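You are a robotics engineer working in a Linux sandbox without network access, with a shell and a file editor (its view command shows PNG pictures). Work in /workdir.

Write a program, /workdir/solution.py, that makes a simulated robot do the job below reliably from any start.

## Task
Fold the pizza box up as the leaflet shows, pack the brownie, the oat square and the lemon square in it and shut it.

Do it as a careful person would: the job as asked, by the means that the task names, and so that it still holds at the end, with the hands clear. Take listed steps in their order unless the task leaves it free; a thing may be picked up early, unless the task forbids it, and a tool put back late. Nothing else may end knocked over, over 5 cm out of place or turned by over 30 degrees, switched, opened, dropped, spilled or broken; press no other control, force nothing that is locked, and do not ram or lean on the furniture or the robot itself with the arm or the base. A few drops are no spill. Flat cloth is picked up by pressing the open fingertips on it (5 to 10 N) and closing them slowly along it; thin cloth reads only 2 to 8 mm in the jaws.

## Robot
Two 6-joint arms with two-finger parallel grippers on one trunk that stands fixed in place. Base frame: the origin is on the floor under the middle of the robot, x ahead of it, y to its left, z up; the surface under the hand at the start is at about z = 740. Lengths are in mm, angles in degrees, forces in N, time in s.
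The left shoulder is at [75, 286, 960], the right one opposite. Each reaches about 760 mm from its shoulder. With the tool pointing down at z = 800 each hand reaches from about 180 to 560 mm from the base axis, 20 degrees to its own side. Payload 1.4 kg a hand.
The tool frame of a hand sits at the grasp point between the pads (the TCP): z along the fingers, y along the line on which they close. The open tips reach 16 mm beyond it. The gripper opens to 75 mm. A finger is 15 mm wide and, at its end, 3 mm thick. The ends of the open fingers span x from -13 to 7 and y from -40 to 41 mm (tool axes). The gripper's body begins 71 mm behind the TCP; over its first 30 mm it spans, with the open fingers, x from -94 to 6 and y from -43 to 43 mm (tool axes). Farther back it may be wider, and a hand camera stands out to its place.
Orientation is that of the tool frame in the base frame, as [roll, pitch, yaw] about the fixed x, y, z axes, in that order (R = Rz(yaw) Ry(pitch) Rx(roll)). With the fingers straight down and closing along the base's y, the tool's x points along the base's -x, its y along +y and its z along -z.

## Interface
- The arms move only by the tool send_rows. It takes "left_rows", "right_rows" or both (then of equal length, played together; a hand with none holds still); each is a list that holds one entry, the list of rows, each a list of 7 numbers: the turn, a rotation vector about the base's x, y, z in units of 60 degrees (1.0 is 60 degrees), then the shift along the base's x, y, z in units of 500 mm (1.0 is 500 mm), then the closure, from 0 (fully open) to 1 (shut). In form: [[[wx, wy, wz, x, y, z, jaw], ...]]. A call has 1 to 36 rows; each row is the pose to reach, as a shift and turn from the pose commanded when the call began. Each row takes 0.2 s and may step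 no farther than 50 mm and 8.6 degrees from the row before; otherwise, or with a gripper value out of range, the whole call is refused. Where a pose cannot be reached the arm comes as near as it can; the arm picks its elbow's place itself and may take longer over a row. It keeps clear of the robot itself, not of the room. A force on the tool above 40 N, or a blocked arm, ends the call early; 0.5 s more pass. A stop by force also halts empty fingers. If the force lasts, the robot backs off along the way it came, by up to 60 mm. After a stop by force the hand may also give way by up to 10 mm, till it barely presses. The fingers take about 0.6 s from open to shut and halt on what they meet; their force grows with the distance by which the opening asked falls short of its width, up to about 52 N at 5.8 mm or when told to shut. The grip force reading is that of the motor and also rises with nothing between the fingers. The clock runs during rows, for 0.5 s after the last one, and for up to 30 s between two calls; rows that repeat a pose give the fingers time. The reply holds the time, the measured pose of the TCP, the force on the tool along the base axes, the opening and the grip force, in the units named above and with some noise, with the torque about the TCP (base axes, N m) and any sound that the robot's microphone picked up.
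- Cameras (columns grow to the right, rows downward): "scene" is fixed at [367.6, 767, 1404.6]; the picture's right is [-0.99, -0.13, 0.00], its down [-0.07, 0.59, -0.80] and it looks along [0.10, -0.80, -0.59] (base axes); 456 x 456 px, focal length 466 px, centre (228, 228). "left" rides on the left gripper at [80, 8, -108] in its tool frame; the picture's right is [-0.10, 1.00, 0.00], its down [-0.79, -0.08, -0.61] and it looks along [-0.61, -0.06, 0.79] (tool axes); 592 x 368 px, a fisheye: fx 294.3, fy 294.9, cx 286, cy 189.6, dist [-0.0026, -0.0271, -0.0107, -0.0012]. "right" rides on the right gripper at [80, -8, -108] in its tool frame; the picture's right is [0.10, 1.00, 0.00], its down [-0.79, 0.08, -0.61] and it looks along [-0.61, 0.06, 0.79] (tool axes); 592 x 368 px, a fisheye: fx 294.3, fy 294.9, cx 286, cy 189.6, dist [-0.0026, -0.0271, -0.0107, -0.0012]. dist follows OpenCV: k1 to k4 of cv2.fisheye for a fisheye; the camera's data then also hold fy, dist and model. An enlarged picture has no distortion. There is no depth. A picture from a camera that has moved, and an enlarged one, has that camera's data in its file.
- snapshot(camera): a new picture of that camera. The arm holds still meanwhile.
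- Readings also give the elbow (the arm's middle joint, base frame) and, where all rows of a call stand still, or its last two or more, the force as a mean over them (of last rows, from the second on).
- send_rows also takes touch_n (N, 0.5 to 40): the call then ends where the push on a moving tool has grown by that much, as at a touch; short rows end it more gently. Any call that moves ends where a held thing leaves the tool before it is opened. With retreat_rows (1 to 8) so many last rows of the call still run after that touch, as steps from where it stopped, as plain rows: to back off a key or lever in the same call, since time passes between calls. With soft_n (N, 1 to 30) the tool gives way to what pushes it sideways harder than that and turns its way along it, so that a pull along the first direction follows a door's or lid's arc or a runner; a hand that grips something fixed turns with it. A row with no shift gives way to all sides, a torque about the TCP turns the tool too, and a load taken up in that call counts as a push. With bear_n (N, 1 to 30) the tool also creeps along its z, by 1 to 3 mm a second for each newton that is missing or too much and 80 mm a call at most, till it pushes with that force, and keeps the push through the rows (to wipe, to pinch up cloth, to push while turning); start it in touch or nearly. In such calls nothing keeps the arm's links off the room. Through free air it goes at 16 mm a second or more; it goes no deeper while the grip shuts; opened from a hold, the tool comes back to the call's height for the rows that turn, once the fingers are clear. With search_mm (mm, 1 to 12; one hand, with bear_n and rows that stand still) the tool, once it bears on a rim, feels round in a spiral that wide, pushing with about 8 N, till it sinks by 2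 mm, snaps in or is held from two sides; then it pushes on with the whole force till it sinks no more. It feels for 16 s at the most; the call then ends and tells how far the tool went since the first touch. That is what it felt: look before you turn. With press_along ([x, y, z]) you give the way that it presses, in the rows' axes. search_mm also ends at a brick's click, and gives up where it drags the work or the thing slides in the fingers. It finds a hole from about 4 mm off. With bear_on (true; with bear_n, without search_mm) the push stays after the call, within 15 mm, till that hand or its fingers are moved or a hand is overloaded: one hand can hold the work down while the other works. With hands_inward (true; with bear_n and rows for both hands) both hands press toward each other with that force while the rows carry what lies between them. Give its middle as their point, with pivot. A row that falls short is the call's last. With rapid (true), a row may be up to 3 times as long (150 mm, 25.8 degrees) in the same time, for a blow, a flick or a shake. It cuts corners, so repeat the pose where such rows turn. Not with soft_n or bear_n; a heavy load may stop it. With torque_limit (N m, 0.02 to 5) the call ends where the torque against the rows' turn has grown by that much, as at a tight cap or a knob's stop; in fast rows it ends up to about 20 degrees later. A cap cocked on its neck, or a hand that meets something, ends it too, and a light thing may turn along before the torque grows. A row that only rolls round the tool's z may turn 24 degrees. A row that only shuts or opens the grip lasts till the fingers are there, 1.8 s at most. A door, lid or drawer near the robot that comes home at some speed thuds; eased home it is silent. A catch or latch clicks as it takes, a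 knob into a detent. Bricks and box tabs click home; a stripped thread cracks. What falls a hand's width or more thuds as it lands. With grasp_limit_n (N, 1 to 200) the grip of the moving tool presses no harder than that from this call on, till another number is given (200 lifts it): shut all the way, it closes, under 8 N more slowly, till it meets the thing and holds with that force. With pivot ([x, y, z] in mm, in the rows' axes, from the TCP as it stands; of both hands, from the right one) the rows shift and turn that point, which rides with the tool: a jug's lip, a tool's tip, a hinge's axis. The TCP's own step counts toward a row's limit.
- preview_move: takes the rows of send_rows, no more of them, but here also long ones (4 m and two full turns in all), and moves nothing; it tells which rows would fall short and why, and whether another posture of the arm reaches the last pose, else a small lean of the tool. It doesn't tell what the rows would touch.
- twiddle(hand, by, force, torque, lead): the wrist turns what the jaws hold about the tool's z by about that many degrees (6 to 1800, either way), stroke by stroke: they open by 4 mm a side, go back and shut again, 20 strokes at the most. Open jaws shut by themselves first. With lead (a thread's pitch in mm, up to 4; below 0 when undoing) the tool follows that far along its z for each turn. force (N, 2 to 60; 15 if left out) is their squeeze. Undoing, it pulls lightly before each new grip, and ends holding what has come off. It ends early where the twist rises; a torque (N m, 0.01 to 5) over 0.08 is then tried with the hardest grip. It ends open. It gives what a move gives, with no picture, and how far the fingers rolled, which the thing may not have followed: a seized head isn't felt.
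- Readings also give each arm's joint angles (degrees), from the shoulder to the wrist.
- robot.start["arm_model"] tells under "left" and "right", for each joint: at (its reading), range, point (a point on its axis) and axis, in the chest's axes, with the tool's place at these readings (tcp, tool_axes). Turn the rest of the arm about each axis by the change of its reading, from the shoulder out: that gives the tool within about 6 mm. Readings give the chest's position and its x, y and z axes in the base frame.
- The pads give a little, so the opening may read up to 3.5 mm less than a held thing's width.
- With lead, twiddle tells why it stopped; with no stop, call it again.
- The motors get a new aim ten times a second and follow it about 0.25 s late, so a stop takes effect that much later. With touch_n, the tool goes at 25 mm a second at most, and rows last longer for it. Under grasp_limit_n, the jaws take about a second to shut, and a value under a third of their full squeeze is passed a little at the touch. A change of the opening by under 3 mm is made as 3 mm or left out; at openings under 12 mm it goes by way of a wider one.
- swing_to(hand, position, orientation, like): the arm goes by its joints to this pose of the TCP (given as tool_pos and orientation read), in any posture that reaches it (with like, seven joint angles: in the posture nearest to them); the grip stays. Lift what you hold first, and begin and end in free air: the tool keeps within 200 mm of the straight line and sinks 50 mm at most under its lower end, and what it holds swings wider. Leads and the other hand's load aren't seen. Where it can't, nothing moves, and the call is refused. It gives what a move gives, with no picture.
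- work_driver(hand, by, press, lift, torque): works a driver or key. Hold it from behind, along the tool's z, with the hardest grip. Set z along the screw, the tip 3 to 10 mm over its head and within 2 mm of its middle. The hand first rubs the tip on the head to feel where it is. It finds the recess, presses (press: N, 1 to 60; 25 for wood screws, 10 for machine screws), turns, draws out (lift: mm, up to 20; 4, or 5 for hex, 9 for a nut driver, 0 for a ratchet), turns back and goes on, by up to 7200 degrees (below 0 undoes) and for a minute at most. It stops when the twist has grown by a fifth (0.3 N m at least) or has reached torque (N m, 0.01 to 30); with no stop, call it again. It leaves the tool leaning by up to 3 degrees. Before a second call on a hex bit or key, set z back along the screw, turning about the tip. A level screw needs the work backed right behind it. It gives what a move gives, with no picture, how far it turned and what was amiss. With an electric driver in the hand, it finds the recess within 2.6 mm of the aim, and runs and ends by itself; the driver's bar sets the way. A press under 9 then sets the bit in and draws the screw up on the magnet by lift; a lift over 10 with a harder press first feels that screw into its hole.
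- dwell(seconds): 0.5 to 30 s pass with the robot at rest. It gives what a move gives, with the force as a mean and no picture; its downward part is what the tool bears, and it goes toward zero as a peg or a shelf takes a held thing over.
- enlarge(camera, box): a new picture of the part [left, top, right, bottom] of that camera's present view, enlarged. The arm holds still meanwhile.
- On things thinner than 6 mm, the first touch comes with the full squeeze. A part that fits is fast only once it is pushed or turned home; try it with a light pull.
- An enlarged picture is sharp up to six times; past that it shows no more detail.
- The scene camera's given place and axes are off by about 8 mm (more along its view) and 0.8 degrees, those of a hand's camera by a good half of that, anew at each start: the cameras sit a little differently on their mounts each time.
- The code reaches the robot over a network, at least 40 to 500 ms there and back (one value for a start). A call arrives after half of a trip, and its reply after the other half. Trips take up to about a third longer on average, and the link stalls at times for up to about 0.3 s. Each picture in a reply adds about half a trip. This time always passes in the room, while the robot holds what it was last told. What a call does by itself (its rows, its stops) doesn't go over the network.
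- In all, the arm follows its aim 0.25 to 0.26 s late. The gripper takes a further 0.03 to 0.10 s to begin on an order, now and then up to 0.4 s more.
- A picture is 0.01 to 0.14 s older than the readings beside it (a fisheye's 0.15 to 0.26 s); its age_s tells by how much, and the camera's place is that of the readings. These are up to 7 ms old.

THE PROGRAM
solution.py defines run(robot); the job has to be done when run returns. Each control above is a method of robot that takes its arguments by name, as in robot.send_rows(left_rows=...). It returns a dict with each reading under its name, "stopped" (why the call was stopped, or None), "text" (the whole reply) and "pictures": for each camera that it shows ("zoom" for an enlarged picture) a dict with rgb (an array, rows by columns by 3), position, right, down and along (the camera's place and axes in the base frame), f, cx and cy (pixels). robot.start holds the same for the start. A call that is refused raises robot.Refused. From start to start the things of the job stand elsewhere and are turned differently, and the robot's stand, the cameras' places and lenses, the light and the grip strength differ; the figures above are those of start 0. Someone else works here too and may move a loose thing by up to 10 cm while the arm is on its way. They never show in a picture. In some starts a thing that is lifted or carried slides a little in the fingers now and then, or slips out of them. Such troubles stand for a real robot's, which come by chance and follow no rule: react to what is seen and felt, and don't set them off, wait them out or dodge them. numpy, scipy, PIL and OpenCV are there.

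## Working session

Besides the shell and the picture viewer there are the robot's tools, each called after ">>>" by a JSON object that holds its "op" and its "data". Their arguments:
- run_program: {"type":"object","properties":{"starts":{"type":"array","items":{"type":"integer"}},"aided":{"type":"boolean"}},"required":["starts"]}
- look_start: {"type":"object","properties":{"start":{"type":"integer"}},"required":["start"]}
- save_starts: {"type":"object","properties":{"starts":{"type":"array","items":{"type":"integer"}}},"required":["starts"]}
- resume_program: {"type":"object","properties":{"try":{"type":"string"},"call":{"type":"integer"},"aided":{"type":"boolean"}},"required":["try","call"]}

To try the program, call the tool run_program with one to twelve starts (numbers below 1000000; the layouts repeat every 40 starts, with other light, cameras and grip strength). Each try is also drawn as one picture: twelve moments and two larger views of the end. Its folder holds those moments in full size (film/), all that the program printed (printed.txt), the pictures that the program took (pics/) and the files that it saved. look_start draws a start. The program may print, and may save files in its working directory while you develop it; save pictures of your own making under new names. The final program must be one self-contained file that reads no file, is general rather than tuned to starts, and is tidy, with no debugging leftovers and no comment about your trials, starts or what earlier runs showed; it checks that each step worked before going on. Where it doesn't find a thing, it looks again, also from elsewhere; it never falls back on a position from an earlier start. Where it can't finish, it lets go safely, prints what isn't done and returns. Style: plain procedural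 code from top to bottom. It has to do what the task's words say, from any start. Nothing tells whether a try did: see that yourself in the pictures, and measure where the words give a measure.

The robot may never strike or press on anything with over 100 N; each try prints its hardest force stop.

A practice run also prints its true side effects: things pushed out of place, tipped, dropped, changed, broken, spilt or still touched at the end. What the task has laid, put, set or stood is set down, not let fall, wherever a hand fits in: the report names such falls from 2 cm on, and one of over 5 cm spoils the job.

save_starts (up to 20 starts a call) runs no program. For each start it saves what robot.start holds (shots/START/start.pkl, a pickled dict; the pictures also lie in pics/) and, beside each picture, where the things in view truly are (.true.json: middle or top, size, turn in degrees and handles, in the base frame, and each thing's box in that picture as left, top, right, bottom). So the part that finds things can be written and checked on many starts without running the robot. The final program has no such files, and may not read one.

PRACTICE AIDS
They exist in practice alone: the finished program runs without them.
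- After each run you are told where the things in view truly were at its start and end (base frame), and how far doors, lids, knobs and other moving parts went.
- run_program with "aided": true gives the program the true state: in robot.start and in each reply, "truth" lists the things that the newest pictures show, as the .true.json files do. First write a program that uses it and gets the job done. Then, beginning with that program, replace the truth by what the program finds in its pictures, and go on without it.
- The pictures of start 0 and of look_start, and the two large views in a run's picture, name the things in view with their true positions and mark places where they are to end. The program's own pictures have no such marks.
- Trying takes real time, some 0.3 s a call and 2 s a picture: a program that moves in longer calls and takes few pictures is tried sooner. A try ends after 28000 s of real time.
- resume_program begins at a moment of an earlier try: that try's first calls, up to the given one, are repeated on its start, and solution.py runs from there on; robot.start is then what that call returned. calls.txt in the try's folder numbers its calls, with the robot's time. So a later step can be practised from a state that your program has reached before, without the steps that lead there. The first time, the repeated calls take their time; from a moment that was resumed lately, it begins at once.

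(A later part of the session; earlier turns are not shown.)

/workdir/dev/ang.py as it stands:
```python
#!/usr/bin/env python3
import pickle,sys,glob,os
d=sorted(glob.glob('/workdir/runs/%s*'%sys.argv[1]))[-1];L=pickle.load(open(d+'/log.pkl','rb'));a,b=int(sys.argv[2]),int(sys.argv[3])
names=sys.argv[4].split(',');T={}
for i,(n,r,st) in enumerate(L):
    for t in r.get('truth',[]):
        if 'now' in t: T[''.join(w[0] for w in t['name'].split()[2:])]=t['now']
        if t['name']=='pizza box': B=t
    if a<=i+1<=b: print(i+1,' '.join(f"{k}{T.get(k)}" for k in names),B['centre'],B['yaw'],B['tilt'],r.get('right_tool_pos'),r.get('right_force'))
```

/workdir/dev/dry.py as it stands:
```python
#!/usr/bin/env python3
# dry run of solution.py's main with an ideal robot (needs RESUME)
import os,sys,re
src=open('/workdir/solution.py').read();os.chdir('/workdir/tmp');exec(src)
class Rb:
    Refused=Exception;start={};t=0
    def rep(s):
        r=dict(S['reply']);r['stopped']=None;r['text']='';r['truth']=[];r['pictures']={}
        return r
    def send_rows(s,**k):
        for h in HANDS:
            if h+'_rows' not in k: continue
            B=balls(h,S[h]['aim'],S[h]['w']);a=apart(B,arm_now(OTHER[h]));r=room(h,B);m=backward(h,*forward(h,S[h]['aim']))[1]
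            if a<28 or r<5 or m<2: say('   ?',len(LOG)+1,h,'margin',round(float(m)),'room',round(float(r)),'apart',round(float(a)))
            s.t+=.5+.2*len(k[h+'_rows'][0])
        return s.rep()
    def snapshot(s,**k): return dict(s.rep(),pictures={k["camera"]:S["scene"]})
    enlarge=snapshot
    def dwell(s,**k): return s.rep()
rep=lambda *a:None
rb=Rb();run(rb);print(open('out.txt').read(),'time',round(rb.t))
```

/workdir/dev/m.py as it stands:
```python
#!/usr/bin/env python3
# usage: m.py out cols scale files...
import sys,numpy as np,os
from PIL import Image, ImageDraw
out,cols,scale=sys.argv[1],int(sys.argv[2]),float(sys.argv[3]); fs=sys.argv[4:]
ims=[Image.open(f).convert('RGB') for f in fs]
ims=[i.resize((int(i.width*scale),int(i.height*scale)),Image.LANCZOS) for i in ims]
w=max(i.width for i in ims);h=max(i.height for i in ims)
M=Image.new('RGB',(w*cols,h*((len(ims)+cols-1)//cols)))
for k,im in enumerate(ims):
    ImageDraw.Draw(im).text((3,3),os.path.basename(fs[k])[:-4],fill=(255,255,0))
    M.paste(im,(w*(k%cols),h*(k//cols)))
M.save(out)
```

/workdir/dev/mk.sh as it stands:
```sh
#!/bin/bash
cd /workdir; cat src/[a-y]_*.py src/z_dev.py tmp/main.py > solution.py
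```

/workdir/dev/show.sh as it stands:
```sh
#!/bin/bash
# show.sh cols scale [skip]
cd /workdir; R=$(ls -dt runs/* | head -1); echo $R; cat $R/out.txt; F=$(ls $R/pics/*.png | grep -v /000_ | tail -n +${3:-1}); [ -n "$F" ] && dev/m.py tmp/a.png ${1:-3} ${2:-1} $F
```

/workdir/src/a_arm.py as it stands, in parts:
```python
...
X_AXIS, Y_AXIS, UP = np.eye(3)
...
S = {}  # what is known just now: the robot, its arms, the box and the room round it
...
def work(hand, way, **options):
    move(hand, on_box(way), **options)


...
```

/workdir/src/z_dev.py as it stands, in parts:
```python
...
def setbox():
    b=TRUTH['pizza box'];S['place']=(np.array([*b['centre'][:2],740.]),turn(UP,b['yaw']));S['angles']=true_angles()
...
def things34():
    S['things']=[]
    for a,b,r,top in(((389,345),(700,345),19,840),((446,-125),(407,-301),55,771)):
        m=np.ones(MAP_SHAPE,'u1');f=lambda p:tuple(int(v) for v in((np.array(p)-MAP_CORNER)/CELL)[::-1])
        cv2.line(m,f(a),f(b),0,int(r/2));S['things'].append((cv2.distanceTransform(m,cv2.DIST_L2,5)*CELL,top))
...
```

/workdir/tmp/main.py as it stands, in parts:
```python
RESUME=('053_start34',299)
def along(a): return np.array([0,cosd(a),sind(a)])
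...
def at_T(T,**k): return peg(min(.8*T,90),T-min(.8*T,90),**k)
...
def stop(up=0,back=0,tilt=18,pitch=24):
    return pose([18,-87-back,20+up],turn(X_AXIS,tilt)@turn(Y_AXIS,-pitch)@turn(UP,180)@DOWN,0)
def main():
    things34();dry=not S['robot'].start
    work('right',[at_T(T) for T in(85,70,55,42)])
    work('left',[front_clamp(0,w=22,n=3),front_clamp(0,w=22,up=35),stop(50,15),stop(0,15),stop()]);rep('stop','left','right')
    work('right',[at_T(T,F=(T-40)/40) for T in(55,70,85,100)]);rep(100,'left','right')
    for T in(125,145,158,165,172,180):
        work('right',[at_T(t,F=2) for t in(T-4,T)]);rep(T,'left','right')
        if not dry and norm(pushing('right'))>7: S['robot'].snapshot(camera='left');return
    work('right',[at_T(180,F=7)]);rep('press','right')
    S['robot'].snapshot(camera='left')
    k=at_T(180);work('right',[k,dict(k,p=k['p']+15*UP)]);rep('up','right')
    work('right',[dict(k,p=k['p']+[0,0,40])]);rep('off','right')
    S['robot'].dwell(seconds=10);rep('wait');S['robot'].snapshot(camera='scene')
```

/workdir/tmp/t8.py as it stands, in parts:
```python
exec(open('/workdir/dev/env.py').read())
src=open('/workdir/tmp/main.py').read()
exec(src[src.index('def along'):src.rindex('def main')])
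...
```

```bash
cd /workdir; dev/show.sh 2 1.3
```

```text
runs/054_start34
301 stop l 18,-87,20 e-2,-3,-3 F-1,-1,1 w0.0 r 25,221,84 e0,1,1 F0,0,0 w0.0 | 352,148,-91 bw43 fw89 iw96 lbe87 lfe90 llw93 ls91 lf92 rbe88 rfe90 rlw91 rs90 wt84
302 100 l 18,-87,20 e-2,-2,-3 F-1,-1,1 w0.0 r 25,79,160 e0,-5,-5 F-1,-1,-1 w0.0 | 349,147,-93 bw90 l8 rbe90
303 125 l 18,-87,20 e-2,-3,-3 F-1,-1,2 w0.0 r 25,22,144 e2,-5,-7 F-1,-1,-1 w0.0 | 342,144,-98 l35
304 145 l 18,-87,20 e-1,-2,-3 F-0,-1,1 w0.0 r 25,-7,118 e3,-5,-8 F-1,-1,-2 w0.0 | 343,144,-98 l56
305 158 l 18,-87,20 e-1,-2,-3 F-1,-1,1 w0.0 r 25,-20,96 e3,-3,-4 F-1,-1,-3 w0.0 | 343,144,-98 l66
306 165 l 18,-87,20 e-1,-2,-3 F-1,-1,1 w0.0 r 25,-25,83 e2,-3,-5 F-1,-1,-3 w0.0 | 343,144,-98 l74
307 172 l 18,-87,20 e-1,-2,-3 F-0,-1,1 w0.0 r 25,-29,70 e0,1,6 F-4,-0,-6 w0.0 | 343,146,-98 
308 180 l 18,-87,20 e-1,-3,-3 F-0,-1,1 w0.0 r 25,-30,54 e-7,6,20 F-4,-0,-7 w0.0 | 344,153,-98 bw87 l78 lf87
```

```bash
cd /workdir
cp tmp/main.py tmp/main_054.py; python3 - <<'E'
s=open('/workdir/tmp/main.py').read()
s=s.replace("RESUME=('053_start34',299)","RESUME=('054_start34',308)")
a=s.index("def main")
s=s[:a]+'''def main():
    things34();dry=not S['robot'].start;setbox()
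    work('right',[at_T(167,F=2.5)]);rep('ease','left','right')
    k=stop(35,-14);k['p'][0]=0
    work('left',[stop(0,5),stop(35,5),k]);rep('push','left','right')
    work('left',[dict(k,F=np.array([0,3.,0]))]);rep('push','left','right')
    work('right',[at_T(173,F=3)]);rep(173,'left','right')
    work('left',[stop(35,10),stop(0,30)]);rep('away','right')
    work('right',[at_T(180,F=3)]);rep(180,'right')
    work('right',[at_T(180,F=8)]);rep('press','right')
    S['robot'].snapshot(camera='left')
    k=at_T(180);work('right',[k,dict(k,p=k['p']+10*UP)]);rep('up','right')
    work('right',[dict(k,p=k['p']+[0,0,35])]);rep('off','right')
    S['robot'].dwell(seconds=10);rep('wait');S['robot'].snapshot(camera='scene')
'''
open('/workdir/tmp/main.py','w').write(s)
E
dev/mk.sh; python3 dev/dry.py
```

```text
   ? 309 right margin 62 room 51 apart 23
   ? 310 left margin 7 room 28 apart -3
 time 9
```

>>> {"op": "resume_program", "data": {"try": "054_start34", "call": 308, "aided": true}}

```text
start 34: the program ran to its end; ended at 907 s after 5 calls; force stops 0; side effects: bake box lid is still touched; picture: runs/055_start34/film.png
truly, at the start (base frame, mm): pizza box middle [347.0, 99.0, 741.0], turned -90.0 degrees; brownie middle [446.0, -125.0, 761.0], turned 171.0 degrees; pizza box inside top [348.0, 99.0, 743.0], turned -90.0 degrees; oat square middle [426.0, -213.0, 761.0], turned 161.0 degrees; lemon square middle [407.0, -301.0, 761.0], turned 170.0 degrees; pizza box right front ear middle [239.0, -1.0, 741.0], turned to -0.0 degrees (shut 90.0, open 0.0); pizza box front wall middle [241.0, 99.0, 741.0], turned to -0.0 degrees (shut 90.0, open 0.0); pizza box wall top middle [215.0, 99.0, 741.0], turned to -0.0 degrees (shut 90.0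, open 0.0); pizza box right side middle [347.0, -2.0, 741.0], turned to 0.0 degrees (shut 90.0, open 0.0); pizza box inner wall middle [188.0, 99.0, 741.0], turned to -0.0 degrees (shut 90.0, open 0.0); pizza box left front ear middle [239.0, 199.0, 741.0], turned to -0.0 degrees (shut 90.0, open 0.0); pizza box left side middle [347.0, 199.0, 741.0], turned to 0.0 degrees (shut 90.0, open 0.0); pizza box right back ear middle [451.0, -1.0, 741.0], turned to 0.0 degrees (shut 90.0, open 0.0); pizza box back wall middle [452.0, 99.0, 741.0], turned to -0.0 degrees (shut 90.0, open 0.0); serving board middle [426.0, -213.0, 746.0], turned 167.0 degrees; pizza box left back ear middle [451.0, 199.0, 741.0], turned to 0.0 degrees (shut 90.0, open 0.0)
truly, at the end (base frame, mm): pizza box middle [348.0, 149.0, 741.0], turned -105.0 degrees; brownie middle [317.0, 156.0, 752.0], turned 166.0 degrees; pizza box inside top [349.0, 149.0, 743.0], turned -105.0 degrees; oat square middle [385.0, 172.0, 752.0], turned 166.0 degrees; lemon square middle [368.0, 104.0, 752.0], turned -104.0 degrees; pizza box front wall middle [269.0, 170.0, 765.0], turned to 89.4 degrees (shut 90.0, open 0.0); pizza box wall top middle [272.0, 169.0, 789.0], turned to 83.4 degrees (shut 90.0, open 0.0); pizza box right lid wing middle [331.0, 80.0, 774.0], turned to 91.3 degrees (shut 90.0, open 0.0); pizza box right front ear middle [260.0, 124.0, 765.0], turned to 89.6 degrees (shut 90.0, open 0.0); pizza box inner wall middle [276.0, 168.0, 766.0], turned to 95.6 degrees (shut 90.0, open 0.0); pizza box lid middle [352.0, 148.0, 792.0], turned to 86.8 degrees (shut 90.0, open 0.0); pizza box lid flap middle [279.0, 167.0, 777.0], turned to 93.0 degrees (shut 90.0, open 0.0); pizza box right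 side middle [329.0, 76.0, 765.0], turned to 90.5 degrees (shut 90.0, open 0.0); pizza box right back ear middle [411.0, 82.0, 765.0], turned to 90.0 degrees (shut 90.0, open 0.0); pizza box left lid wing middle [366.0, 218.0, 774.0], turned to 92.9 degrees (shut 90.0, open 0.0); pizza box back wall middle [427.0, 129.0, 765.0], turned to 90.5 degrees (shut 90.0, open 0.0)
truly, parts that move: pizza box right front ear turns from 90 (shut) to 0 (open) degrees: -0 at the start, -0 to 89.6 on the way, 89.6 at the end; pizza box front wall turns from 90 (shut) to 0 (open) degrees: -0 at the start, -0 to 90.4 on the way, 89.4 at the end; pizza box wall top turns from 90 (shut) to 0 (open) degrees: -0 at the start, -0 to 84.7 on the way, 83.4 at the end; pizza box right side turns from 90 (shut) to 0 (open) degrees: 0 at the start, 0 to 90.5 on the way, 90.5 at the end; pizza box inner wall turns from 90 (shut) to 0 (open) degrees: -0 at the start, -0 to 95.9 on the way, 95.6 at the end; pizza box left front ear turns from 90 (shut) to 0 (open) degrees: -0 at the start, -0 to -0 on the way, -0 at the end; pizza box left side turns from 90 (shut) to 0 (open) degrees: 0 at the start, 0 to 91.2 on the way, 91.2 at the end; pizza box right back ear turns from 90 (shut) to 0 (open) degrees: 0 at the start, 0 to 90.1 on the way, 90 at the end
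```

```bash
cd /workdir; dev/show.sh 2 1.3
```

```text
runs/055_start34
309 ease l 33,-80,20 e-1,-3,-3 F-1,-1,2 w0.0 r 25,-26,79 e0,6,-1 F-2,-1,-5 w0.0 | 344,154,-98 bw90 fw89 iw96 lbe87 lfe90 llw93 ls91 l74 lf92 rbe90 rfe90 rlw91 rs90 wt84
310 push l -0,-73,55 e4,-4,-1 F-5,-2,4 w0.0 r 25,-26,79 e1,5,-2 F-2,-1,-5 w0.0 | 345,154,-99 lf94
311 push l -0,-73,55 e-0,8,2 F-1,1,1 w0.0 r 25,-26,79 e2,5,-3 F-2,-1,-4 w0.0 | 347,150,-104 l76 lf108
312 173 l -0,-73,55 e-2,8,1 F-1,1,1 w0.0 r 25,-29,68 e2,6,-0 F-2,-1,-5 w0.0 | 348,150,-105 l80 lf111
!! 313 left hand out of reach, approached as far as the arm can: row 5 (row 5: the arm would meet the robot's body; short by 9.0 mm and 0.0 degrees)
nd(hand, np.vstack([aims] + [aims[-1]] * wait), list(W) + [W[-1]] * wait, **options)
    ~~~~^^^^^^^^^^^^^^^^^^^^^^^^^^^^^^^^^^^^^^^^^^^^^^^^^^^^^^^^^^^^^^^^^^^^^^^^^^^^^^^^^^
  File "solution.py", line 181, in send
    raise Setback(reply['stopped'] or 'the %s arm fell short' % hand)
<run_path>.Setback: the left arm fell short
ls: cannot access 'runs/055_start34/pics/*.png': No such file or directory
```

```bash
cd /workdir && python3 - <<'E'
s=open('/workdir/tmp/main.py').read()
s=s.replace("RESUME=('054_start34',308)","RESUME=('055_start34',313)")
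a=s.index("    work('right',[at_T(167");b=s.index("    work('right',[at_T(180,F=3)])")
s=s[:a]+s[b:]
open('/workdir/tmp/main.py','w').write(s)
E
dev/mk.sh; python3 dev/dry.py
```

```text
   ? 315 right margin 48 room 35 apart 20
   ? 317 right margin 48 room 35 apart 20
   ? 318 right margin 48 room 42 apart 17
 time 4
```

>>> {"op": "resume_program", "data": {"try": "055_start34", "call": 313, "aided": true}}

```text
start 34: the program ran to its end; ended at 922 s after 7 calls; force stops 0; side effects: bake box lid is still touched; picture: runs/056_start34/film.png
truly, at the start (base frame, mm): pizza box middle [347.0, 99.0, 741.0], turned -90.0 degrees; brownie middle [446.0, -125.0, 761.0], turned 171.0 degrees; pizza box inside top [348.0, 99.0, 743.0], turned -90.0 degrees; oat square middle [426.0, -213.0, 761.0], turned 161.0 degrees; lemon square middle [407.0, -301.0, 761.0], turned 170.0 degrees; pizza box right front ear middle [239.0, -1.0, 741.0], turned to -0.0 degrees (shut 90.0, open 0.0); pizza box front wall middle [241.0, 99.0, 741.0], turned to -0.0 degrees (shut 90.0, open 0.0); pizza box wall top middle [215.0, 99.0, 741.0], turned to -0.0 degrees (shut 90.0, open 0.0); pizza box right side middle [347.0, -2.0, 741.0], turned to 0.0 degrees (shut 90.0, open 0.0); pizza box inner wall middle [188.0, 99.0, 741.0], turned to -0.0 degrees (shut 90.0, open 0.0); pizza box left front ear middle [239.0, 199.0, 741.0], turned to -0.0 degrees (shut 90.0, open 0.0); pizza box left side middle [347.0, 199.0, 741.0], turned to 0.0 degrees (shut 90.0, open 0.0); pizza box right back ear middle [451.0, -1.0, 741.0], turned to 0.0 degrees (shut 90.0, open 0.0); pizza box back wall middle [452.0, 99.0, 741.0], turned to -0.0 degrees (shut 90.0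, open 0.0); serving board middle [426.0, -213.0, 746.0], turned 167.0 degrees; pizza box left back ear middle [451.0, 199.0, 741.0], turned to 0.0 degrees (shut 90.0, open 0.0)
truly, at the end (base frame, mm): pizza box middle [349.0, 153.0, 741.0], turned -106.0 degrees; brownie middle [319.0, 160.0, 752.0], turned 165.0 degrees; pizza box right front ear middle [261.0, 129.0, 765.0], turned to 89.6 degrees (shut 90.0, open 0.0); pizza box front wall middle [271.0, 175.0, 765.0], turned to 89.4 degrees (shut 90.0, open 0.0); pizza box wall top middle [274.0, 174.0, 789.0], turned to 83.4 degrees (shut 90.0, open 0.0); pizza box lid flap middle [287.0, 170.0, 820.0], turned to 92.5 degrees (shut 90.0, open 0.0); pizza box inner wall middle [277.0, 173.0, 766.0], turned to 95.6 degrees (shut 90.0, open 0.0); pizza box lid middle [362.0, 149.0, 813.0], turned to 75.6 degrees (shut 90.0, open 0.0); pizza box right lid wing middle [334.0, 83.0, 797.0], turned to 91.3 degrees (shut 90.0, open 0.0); pizza box right side middle [329.0, 79.0, 765.0], turned to 90.5 degrees (shut 90.0, open 0.0); pizza box left lid wing middle [373.0, 220.0, 797.0], turned to 92.9 degrees (shut 90.0, open 0.0); pizza box left side middle [370.0, 226.0, 765.0], turned to 91.2 degrees (shut 90.0, open 0.0); pizza box back wall middle [430.0, 130.0, 765.0], turned to 85.2 degrees (shut 90.0, open 0.0); carbon cartridge middle [389.0, 345.0, 790.0], turned -90.0 degrees; mineral cartridge middle [474.0, 345.0, 790.0], turned -90.0 degrees; sediment cartridge middle [559.0, 345.0, 790.0], turned -90.0 degrees
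truly, parts that move: pizza box right front ear turns from 90 (shut) to 0 (open) degrees: -0 at the start, -0 to 89.6 on the way, 89.6 at the end; pizza box front wall turns from 90 (shut) to 0 (open) degrees: -0 at the start, -0 to 89.4 on the way, 89.4 at the end; pizza box wall top turns from 90 (shut) to 0 (open) degrees: -0 at the start, -0 to 83.5 on the way, 83.4 at the end; pizza box right side turns from 90 (shut) to 0 (open) degrees: 0 at the start, 0 to 90.5 on the way, 90.5 at the end; pizza box inner wall turns from 90 (shut) to 0 (open) degrees: -0 at the start, -0 to 95.6 on the way, 95.6 at the end; pizza box left front ear turns from 90 (shut) to 0 (open) degrees: -0 at the start, -0 to -0 on the way, -0 at the end; pizza box left side turns from 90 (shut) to 0 (open) degrees: 0 at the start, 0 to 91.2 on the way, 91.2 at the end; pizza box right back ear turns from 90 (shut) to 0 (open) degrees: 0 at the start, 0 to 0 on the way, 0 at the end
```

```bash
cd /workdir; dev/show.sh 2 1.3;  dev/ang.py 056 312 330 bw,l,lf | cut -c1-70
```

```text
runs/056_start34
314 180 r 25,-30,54 e7,-0,-9 F-4,-1,-7 w0.0 | 349,152,-105 bw90 fw89 iw96 lbe87 lfe90 llw93 ls91 l92 lf93 rbe90 rfe90 rlw91 rs90 wt83
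315 press r 25,-30,54 e8,-1,-11 F-3,-1,-11 w0.0 | 349,152,-105 
317 up r 25,-30,64 e2,1,-3 F-1,-0,-1 w0.0 | 349,153,-106 bw89 l86
318 off r 25,-30,89 e-2,2,2 F-0,-0,-1 w0.0 | 349,153,-106 bw85 l76
319 wait | 349,153,-106 
312 bw90.0 l80.1 lf111.0 [348.0, 150.0, 741.0] -105.0 0 [314.7, 129.4,
313 bw90.5 l86.8 lf93.0 [348.0, 149.0, 741.0] -105.0 0 [308.9, 124.3, 
314 bw90.5 l92.0 lf92.7 [349.0, 152.0, 741.0] -105.0 0 [307.1, 125.9, 
315 bw90.5 l92.0 lf92.7 [349.0, 152.0, 741.0] -105.0 0 [306.1, 125.2, 
316 bw90.5 l92.0 lf92.7 [349.0, 152.0, 741.0] -105.0 0 None None
317 bw88.7 l86.5 lf92.5 [349.0, 153.0, 741.0] -106.0 0 [309.2, 130.7, 
318 bw85.3 l76.0 lf92.5 [349.0, 153.0, 741.0] -106.0 0 [310.9, 134.0, 
319 bw85.2 l75.7 lf92.5 [349.0, 153.0, 741.0] -106.0 0 [310.9, 134.5, 
320 bw85.2 l75.6 lf92.5 [349.0, 153.0, 741.0] -106.0 0 None None
```

```bash
cd /workdir
python3 - <<'E'
s=open('/workdir/tmp/main.py').read()
s=s.replace("RESUME=('055_start34',313)","RESUME=('056_start34',315)")
a=s.index("def main")
s=s[:a]+'''def main():
    things34();dry=not S['robot'].start;setbox()
    for i in range(5): S['robot'].dwell(seconds=30)
    rep('held','right')
    k=at_T(180);work('right',[k,dict(k,p=k['p']+10*UP)]);rep('up','right')
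    for T in (165,150,130,110,90,70):
        work('right',[at_T(T)]);rep(T,'right')
    k=at_T(70);work('right',[dict(k,p=k['p']+[80,0,0])]);rep('off')
    for i in range(2): S['robot'].dwell(seconds=15);rep('wait')
    S['robot'].snapshot(camera='scene')
'''
open('/workdir/tmp/main.py','w').write(s)
E
dev/mk.sh; python3 dev/dry.py
```

```text
   ? 321 right margin 48 room 35 apart 20
   ? 322 right margin 48 room 43 apart 15
   ? 323 right margin 49 room 61 apart 17
 time 8
```

>>> {"op": "resume_program", "data": {"try": "056_start34", "call": 315, "aided": true}}

```text
start 34: the program ran to its end; ended at 1102 s after 16 calls; force stops 0; side effects: none; picture: runs/057_start34/film.png
truly, at the start (base frame, mm): pizza box middle [347.0, 99.0, 741.0], turned -90.0 degrees; brownie middle [446.0, -125.0, 761.0], turned 171.0 degrees; pizza box inside top [348.0, 99.0, 743.0], turned -90.0 degrees; oat square middle [426.0, -213.0, 761.0], turned 161.0 degrees; lemon square middle [407.0, -301.0, 761.0], turned 170.0 degrees; pizza box right front ear middle [239.0, -1.0, 741.0], turned to -0.0 degrees (shut 90.0, open 0.0); pizza box front wall middle [241.0, 99.0, 741.0], turned to -0.0 degrees (shut 90.0, open 0.0); pizza box wall top middle [215.0, 99.0, 741.0], turned to -0.0 degrees (shut 90.0, open 0.0); pizza box right side middle [347.0, -2.0, 741.0], turned to 0.0 degrees (shut 90.0, open 0.0); pizza box inner wall middle [188.0, 99.0, 741.0], turned to -0.0 degrees (shut 90.0, open 0.0); pizza box left front ear middle [239.0, 199.0, 741.0], turned to -0.0 degrees (shut 90.0, open 0.0); pizza box left side middle [347.0, 199.0, 741.0], turned to 0.0 degrees (shut 90.0, open 0.0); pizza box right back ear middle [451.0, -1.0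, 741.0], turned to 0.0 degrees (shut 90.0, open 0.0); pizza box back wall middle [452.0, 99.0, 741.0], turned to -0.0 degrees (shut 90.0, open 0.0); serving board middle [426.0, -213.0, 746.0], turned 167.0 degrees; pizza box left back ear middle [451.0, 199.0, 741.0], turned to 0.0 degrees (shut 90.0, open 0.0)
truly, at the end (base frame, mm): pizza box middle [349.0, 154.0, 741.0], turned -105.0 degrees; brownie middle [318.0, 160.0, 752.0], turned 165.0 degrees; pizza box inside top [351.0, 153.0, 743.0], turned -105.0 degrees; oat square middle [386.0, 176.0, 752.0], turned 165.0 degrees; lemon square middle [368.0, 108.0, 752.0], turned -105.0 degrees; pizza box front wall middle [270.0, 175.0, 765.0], turned to 89.4 degrees (shut 90.0, open 0.0); pizza box wall top middle [273.0, 174.0, 789.0], turned to 83.4 degrees (shut 90.0, open 0.0); pizza box inner wall middle [277.0, 173.0, 766.0], turned to 95.7 degrees (shut 90.0, open 0.0); pizza box right lid wing middle [393.0, 67.0, 848.0], turned to 91.1 degrees (shut 90.0, open 0.0); pizza box right side middle [329.0, 80.0, 765.0], turned to 90.3 degrees (shut 90.0, open 0.0); pizza box lid middle [429.0, 132.0, 851.0], turned to 57.3 degrees (shut 90.0, open 0.0); pizza box right back ear middle [412.0, 85.0, 765.0], turned to 88.0 degrees (shut 90.0, open 0.0); pizza box left side middle [369.0, 227.0, 765.0], turned to 91.0 degrees (shut 90.0, open 0.0); pizza box lid flap middle [387.0, 143.0, 915.0], turned to 92.5 degrees (shut 90.0, open 0.0); pizza box back wall middle [441.0, 128.0, 760.0], turned to 53.0 degrees (shut 90.0, open 0.0); pizza box left lid wing middle [431.0, 205.0, 848.0], turned to 92.8 degrees (shut 90.0, open 0.0)
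truly, parts that move: pizza box right front ear turns from 90 (shut) to 0 (open) degrees: -0 at the start, -0 to 89.6 on the way, 89.6 at the end; pizza box front wall turns from 90 (shut) to 0 (open) degrees: -0 at the start, -0 to 89.4 on the way, 89.4 at the end; pizza box wall top turns from 90 (shut) to 0 (open) degrees: -0 at the start, -0 to 83.4 on the way, 83.4 at the end; pizza box right side turns from 90 (shut) to 0 (open) degrees: 0 at the start, 0 to 90.5 on the way, 90.3 at the end; pizza box inner wall turns from 90 (shut) to 0 (open) degrees: -0 at the start, -0 to 95.7 on the way, 95.7 at the end; pizza box left front ear turns from 90 (shut) to 0 (open) degrees: -0 at the start, -0 to -0 on the way, -0 at the end; pizza box left side turns from 90 (shut) to 0 (open) degrees: 0 at the start, 0 to 91.2 on the way, 91 at the end; pizza box right back ear turns from 90 (shut) to 0 (open) degrees: 0 at the start, 0 to 88 on the way, 88 at the end
```

```bash
cd /workdir; dev/show.sh 2 1.3;  dev/ang.py 057 315 335 bw,l,lf | cut -c1-70
```

```text
runs/057_start34
320 held r 28,-31,54 e8,-1,-11 F-3,-1,-11 w0.0 | 349,153,-105 bw90 fw89 iw96 lbe87 lfe90 llw93 ls91 l92 lf93 rbe90 rfe90 rlw91 rs90 wt83
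321 up r 25,-30,64 e-1,2,-2 F-1,-0,-1 w0.0 | 349,154,-105 bw87 l87
322 165 r 25,-25,83 e-2,1,1 F4,0,3 w0.0 | 349,154,-105 l78
323 150 r 25,-13,110 e1,0,-2 F3,0,3 w0.0 | 349,154,-105 bw84 l68
324 130 r 25,14,138 e2,-1,-3 F1,0,2 w0.0 | 349,154,-105 bw76 l59
325 110 r 25,52,157 e1,0,-3 F1,0,1 w0.0 | 349,154,-105 bw61
326 90 r 25,106,158 e0,1,-1 F1,0,1 w0.0 | 349,154,-105 bw53 l57
327 70 r 25,164,139 e1,1,-2 F-0,0,0 w0.0 | 349,154,-105 
328 off | 349,154,-105 
329 wait | 349,154,-105 
330 wait | 349,154,-105 
315 bw90.5 l92.0 lf92.7 [349.0, 152.0, 741.0] -105.0 0 [306.1, 125.2, 
316 bw90.5 l92.0 lf92.7 [349.0, 152.0, 741.0] -105.0 0 [305.6, 125.8, 
317 bw90.5 l92.0 lf92.8 [349.0, 153.0, 741.0] -105.0 0 [305.7, 125.9, 
318 bw90.5 l92.0 lf92.8 [349.0, 153.0, 741.0] -105.0 0 [305.5, 126.1, 
319 bw90.5 l92.0 lf92.8 [349.0, 153.0, 741.0] -105.0 0 [305.3, 126.3, 
320 bw90.5 l92.0 lf92.8 [349.0, 153.0, 741.0] -105.0 0 [305.1, 126.5, 
321 bw87.2 l87.4 lf92.5 [349.0, 154.0, 741.0] -105.0 0 [311.8, 135.7, 
322 bw85.7 l78.3 lf92.5 [349.0, 154.0, 741.0] -105.0 0 [315.9, 135.9, 
323 bw83.7 l68.2 lf92.5 [349.0, 154.0, 741.0] -105.0 0 [326.4, 128.2, 
324 bw76.4 l59.4 lf92.5 [349.0, 154.0, 741.0] -105.0 0 [350.5, 119.0, 
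325 bw60.7 l58.8 lf92.5 [349.0, 154.0, 741.0] -105.0 0 [388.0, 108.5, 
326 bw53.0 l57.3 lf92.5 [349.0, 154.0, 741.0] -105.0 0 [440.1, 94.2, 9
327 bw53.0 l57.3 lf92.5 [349.0, 154.0, 741.0] -105.0 0 [495.7, 79.1, 8
328 bw53.0 l57.3 lf92.5 [349.0, 154.0, 741.0] -105.0 0 [473.5, 2.0, 88
329 bw53.0 l57.3 lf92.5 [349.0, 154.0, 741.0] -105.0 0 [473.8, 1.3, 88
330 bw53.0 l57.3 lf92.5 [349.0, 154.0, 741.0] -105.0 0 [473.8, 0.8, 88
331 bw53.0 l57.3 lf92.5 [349.0, 154.0, 741.0] -105.0 0 None None
```

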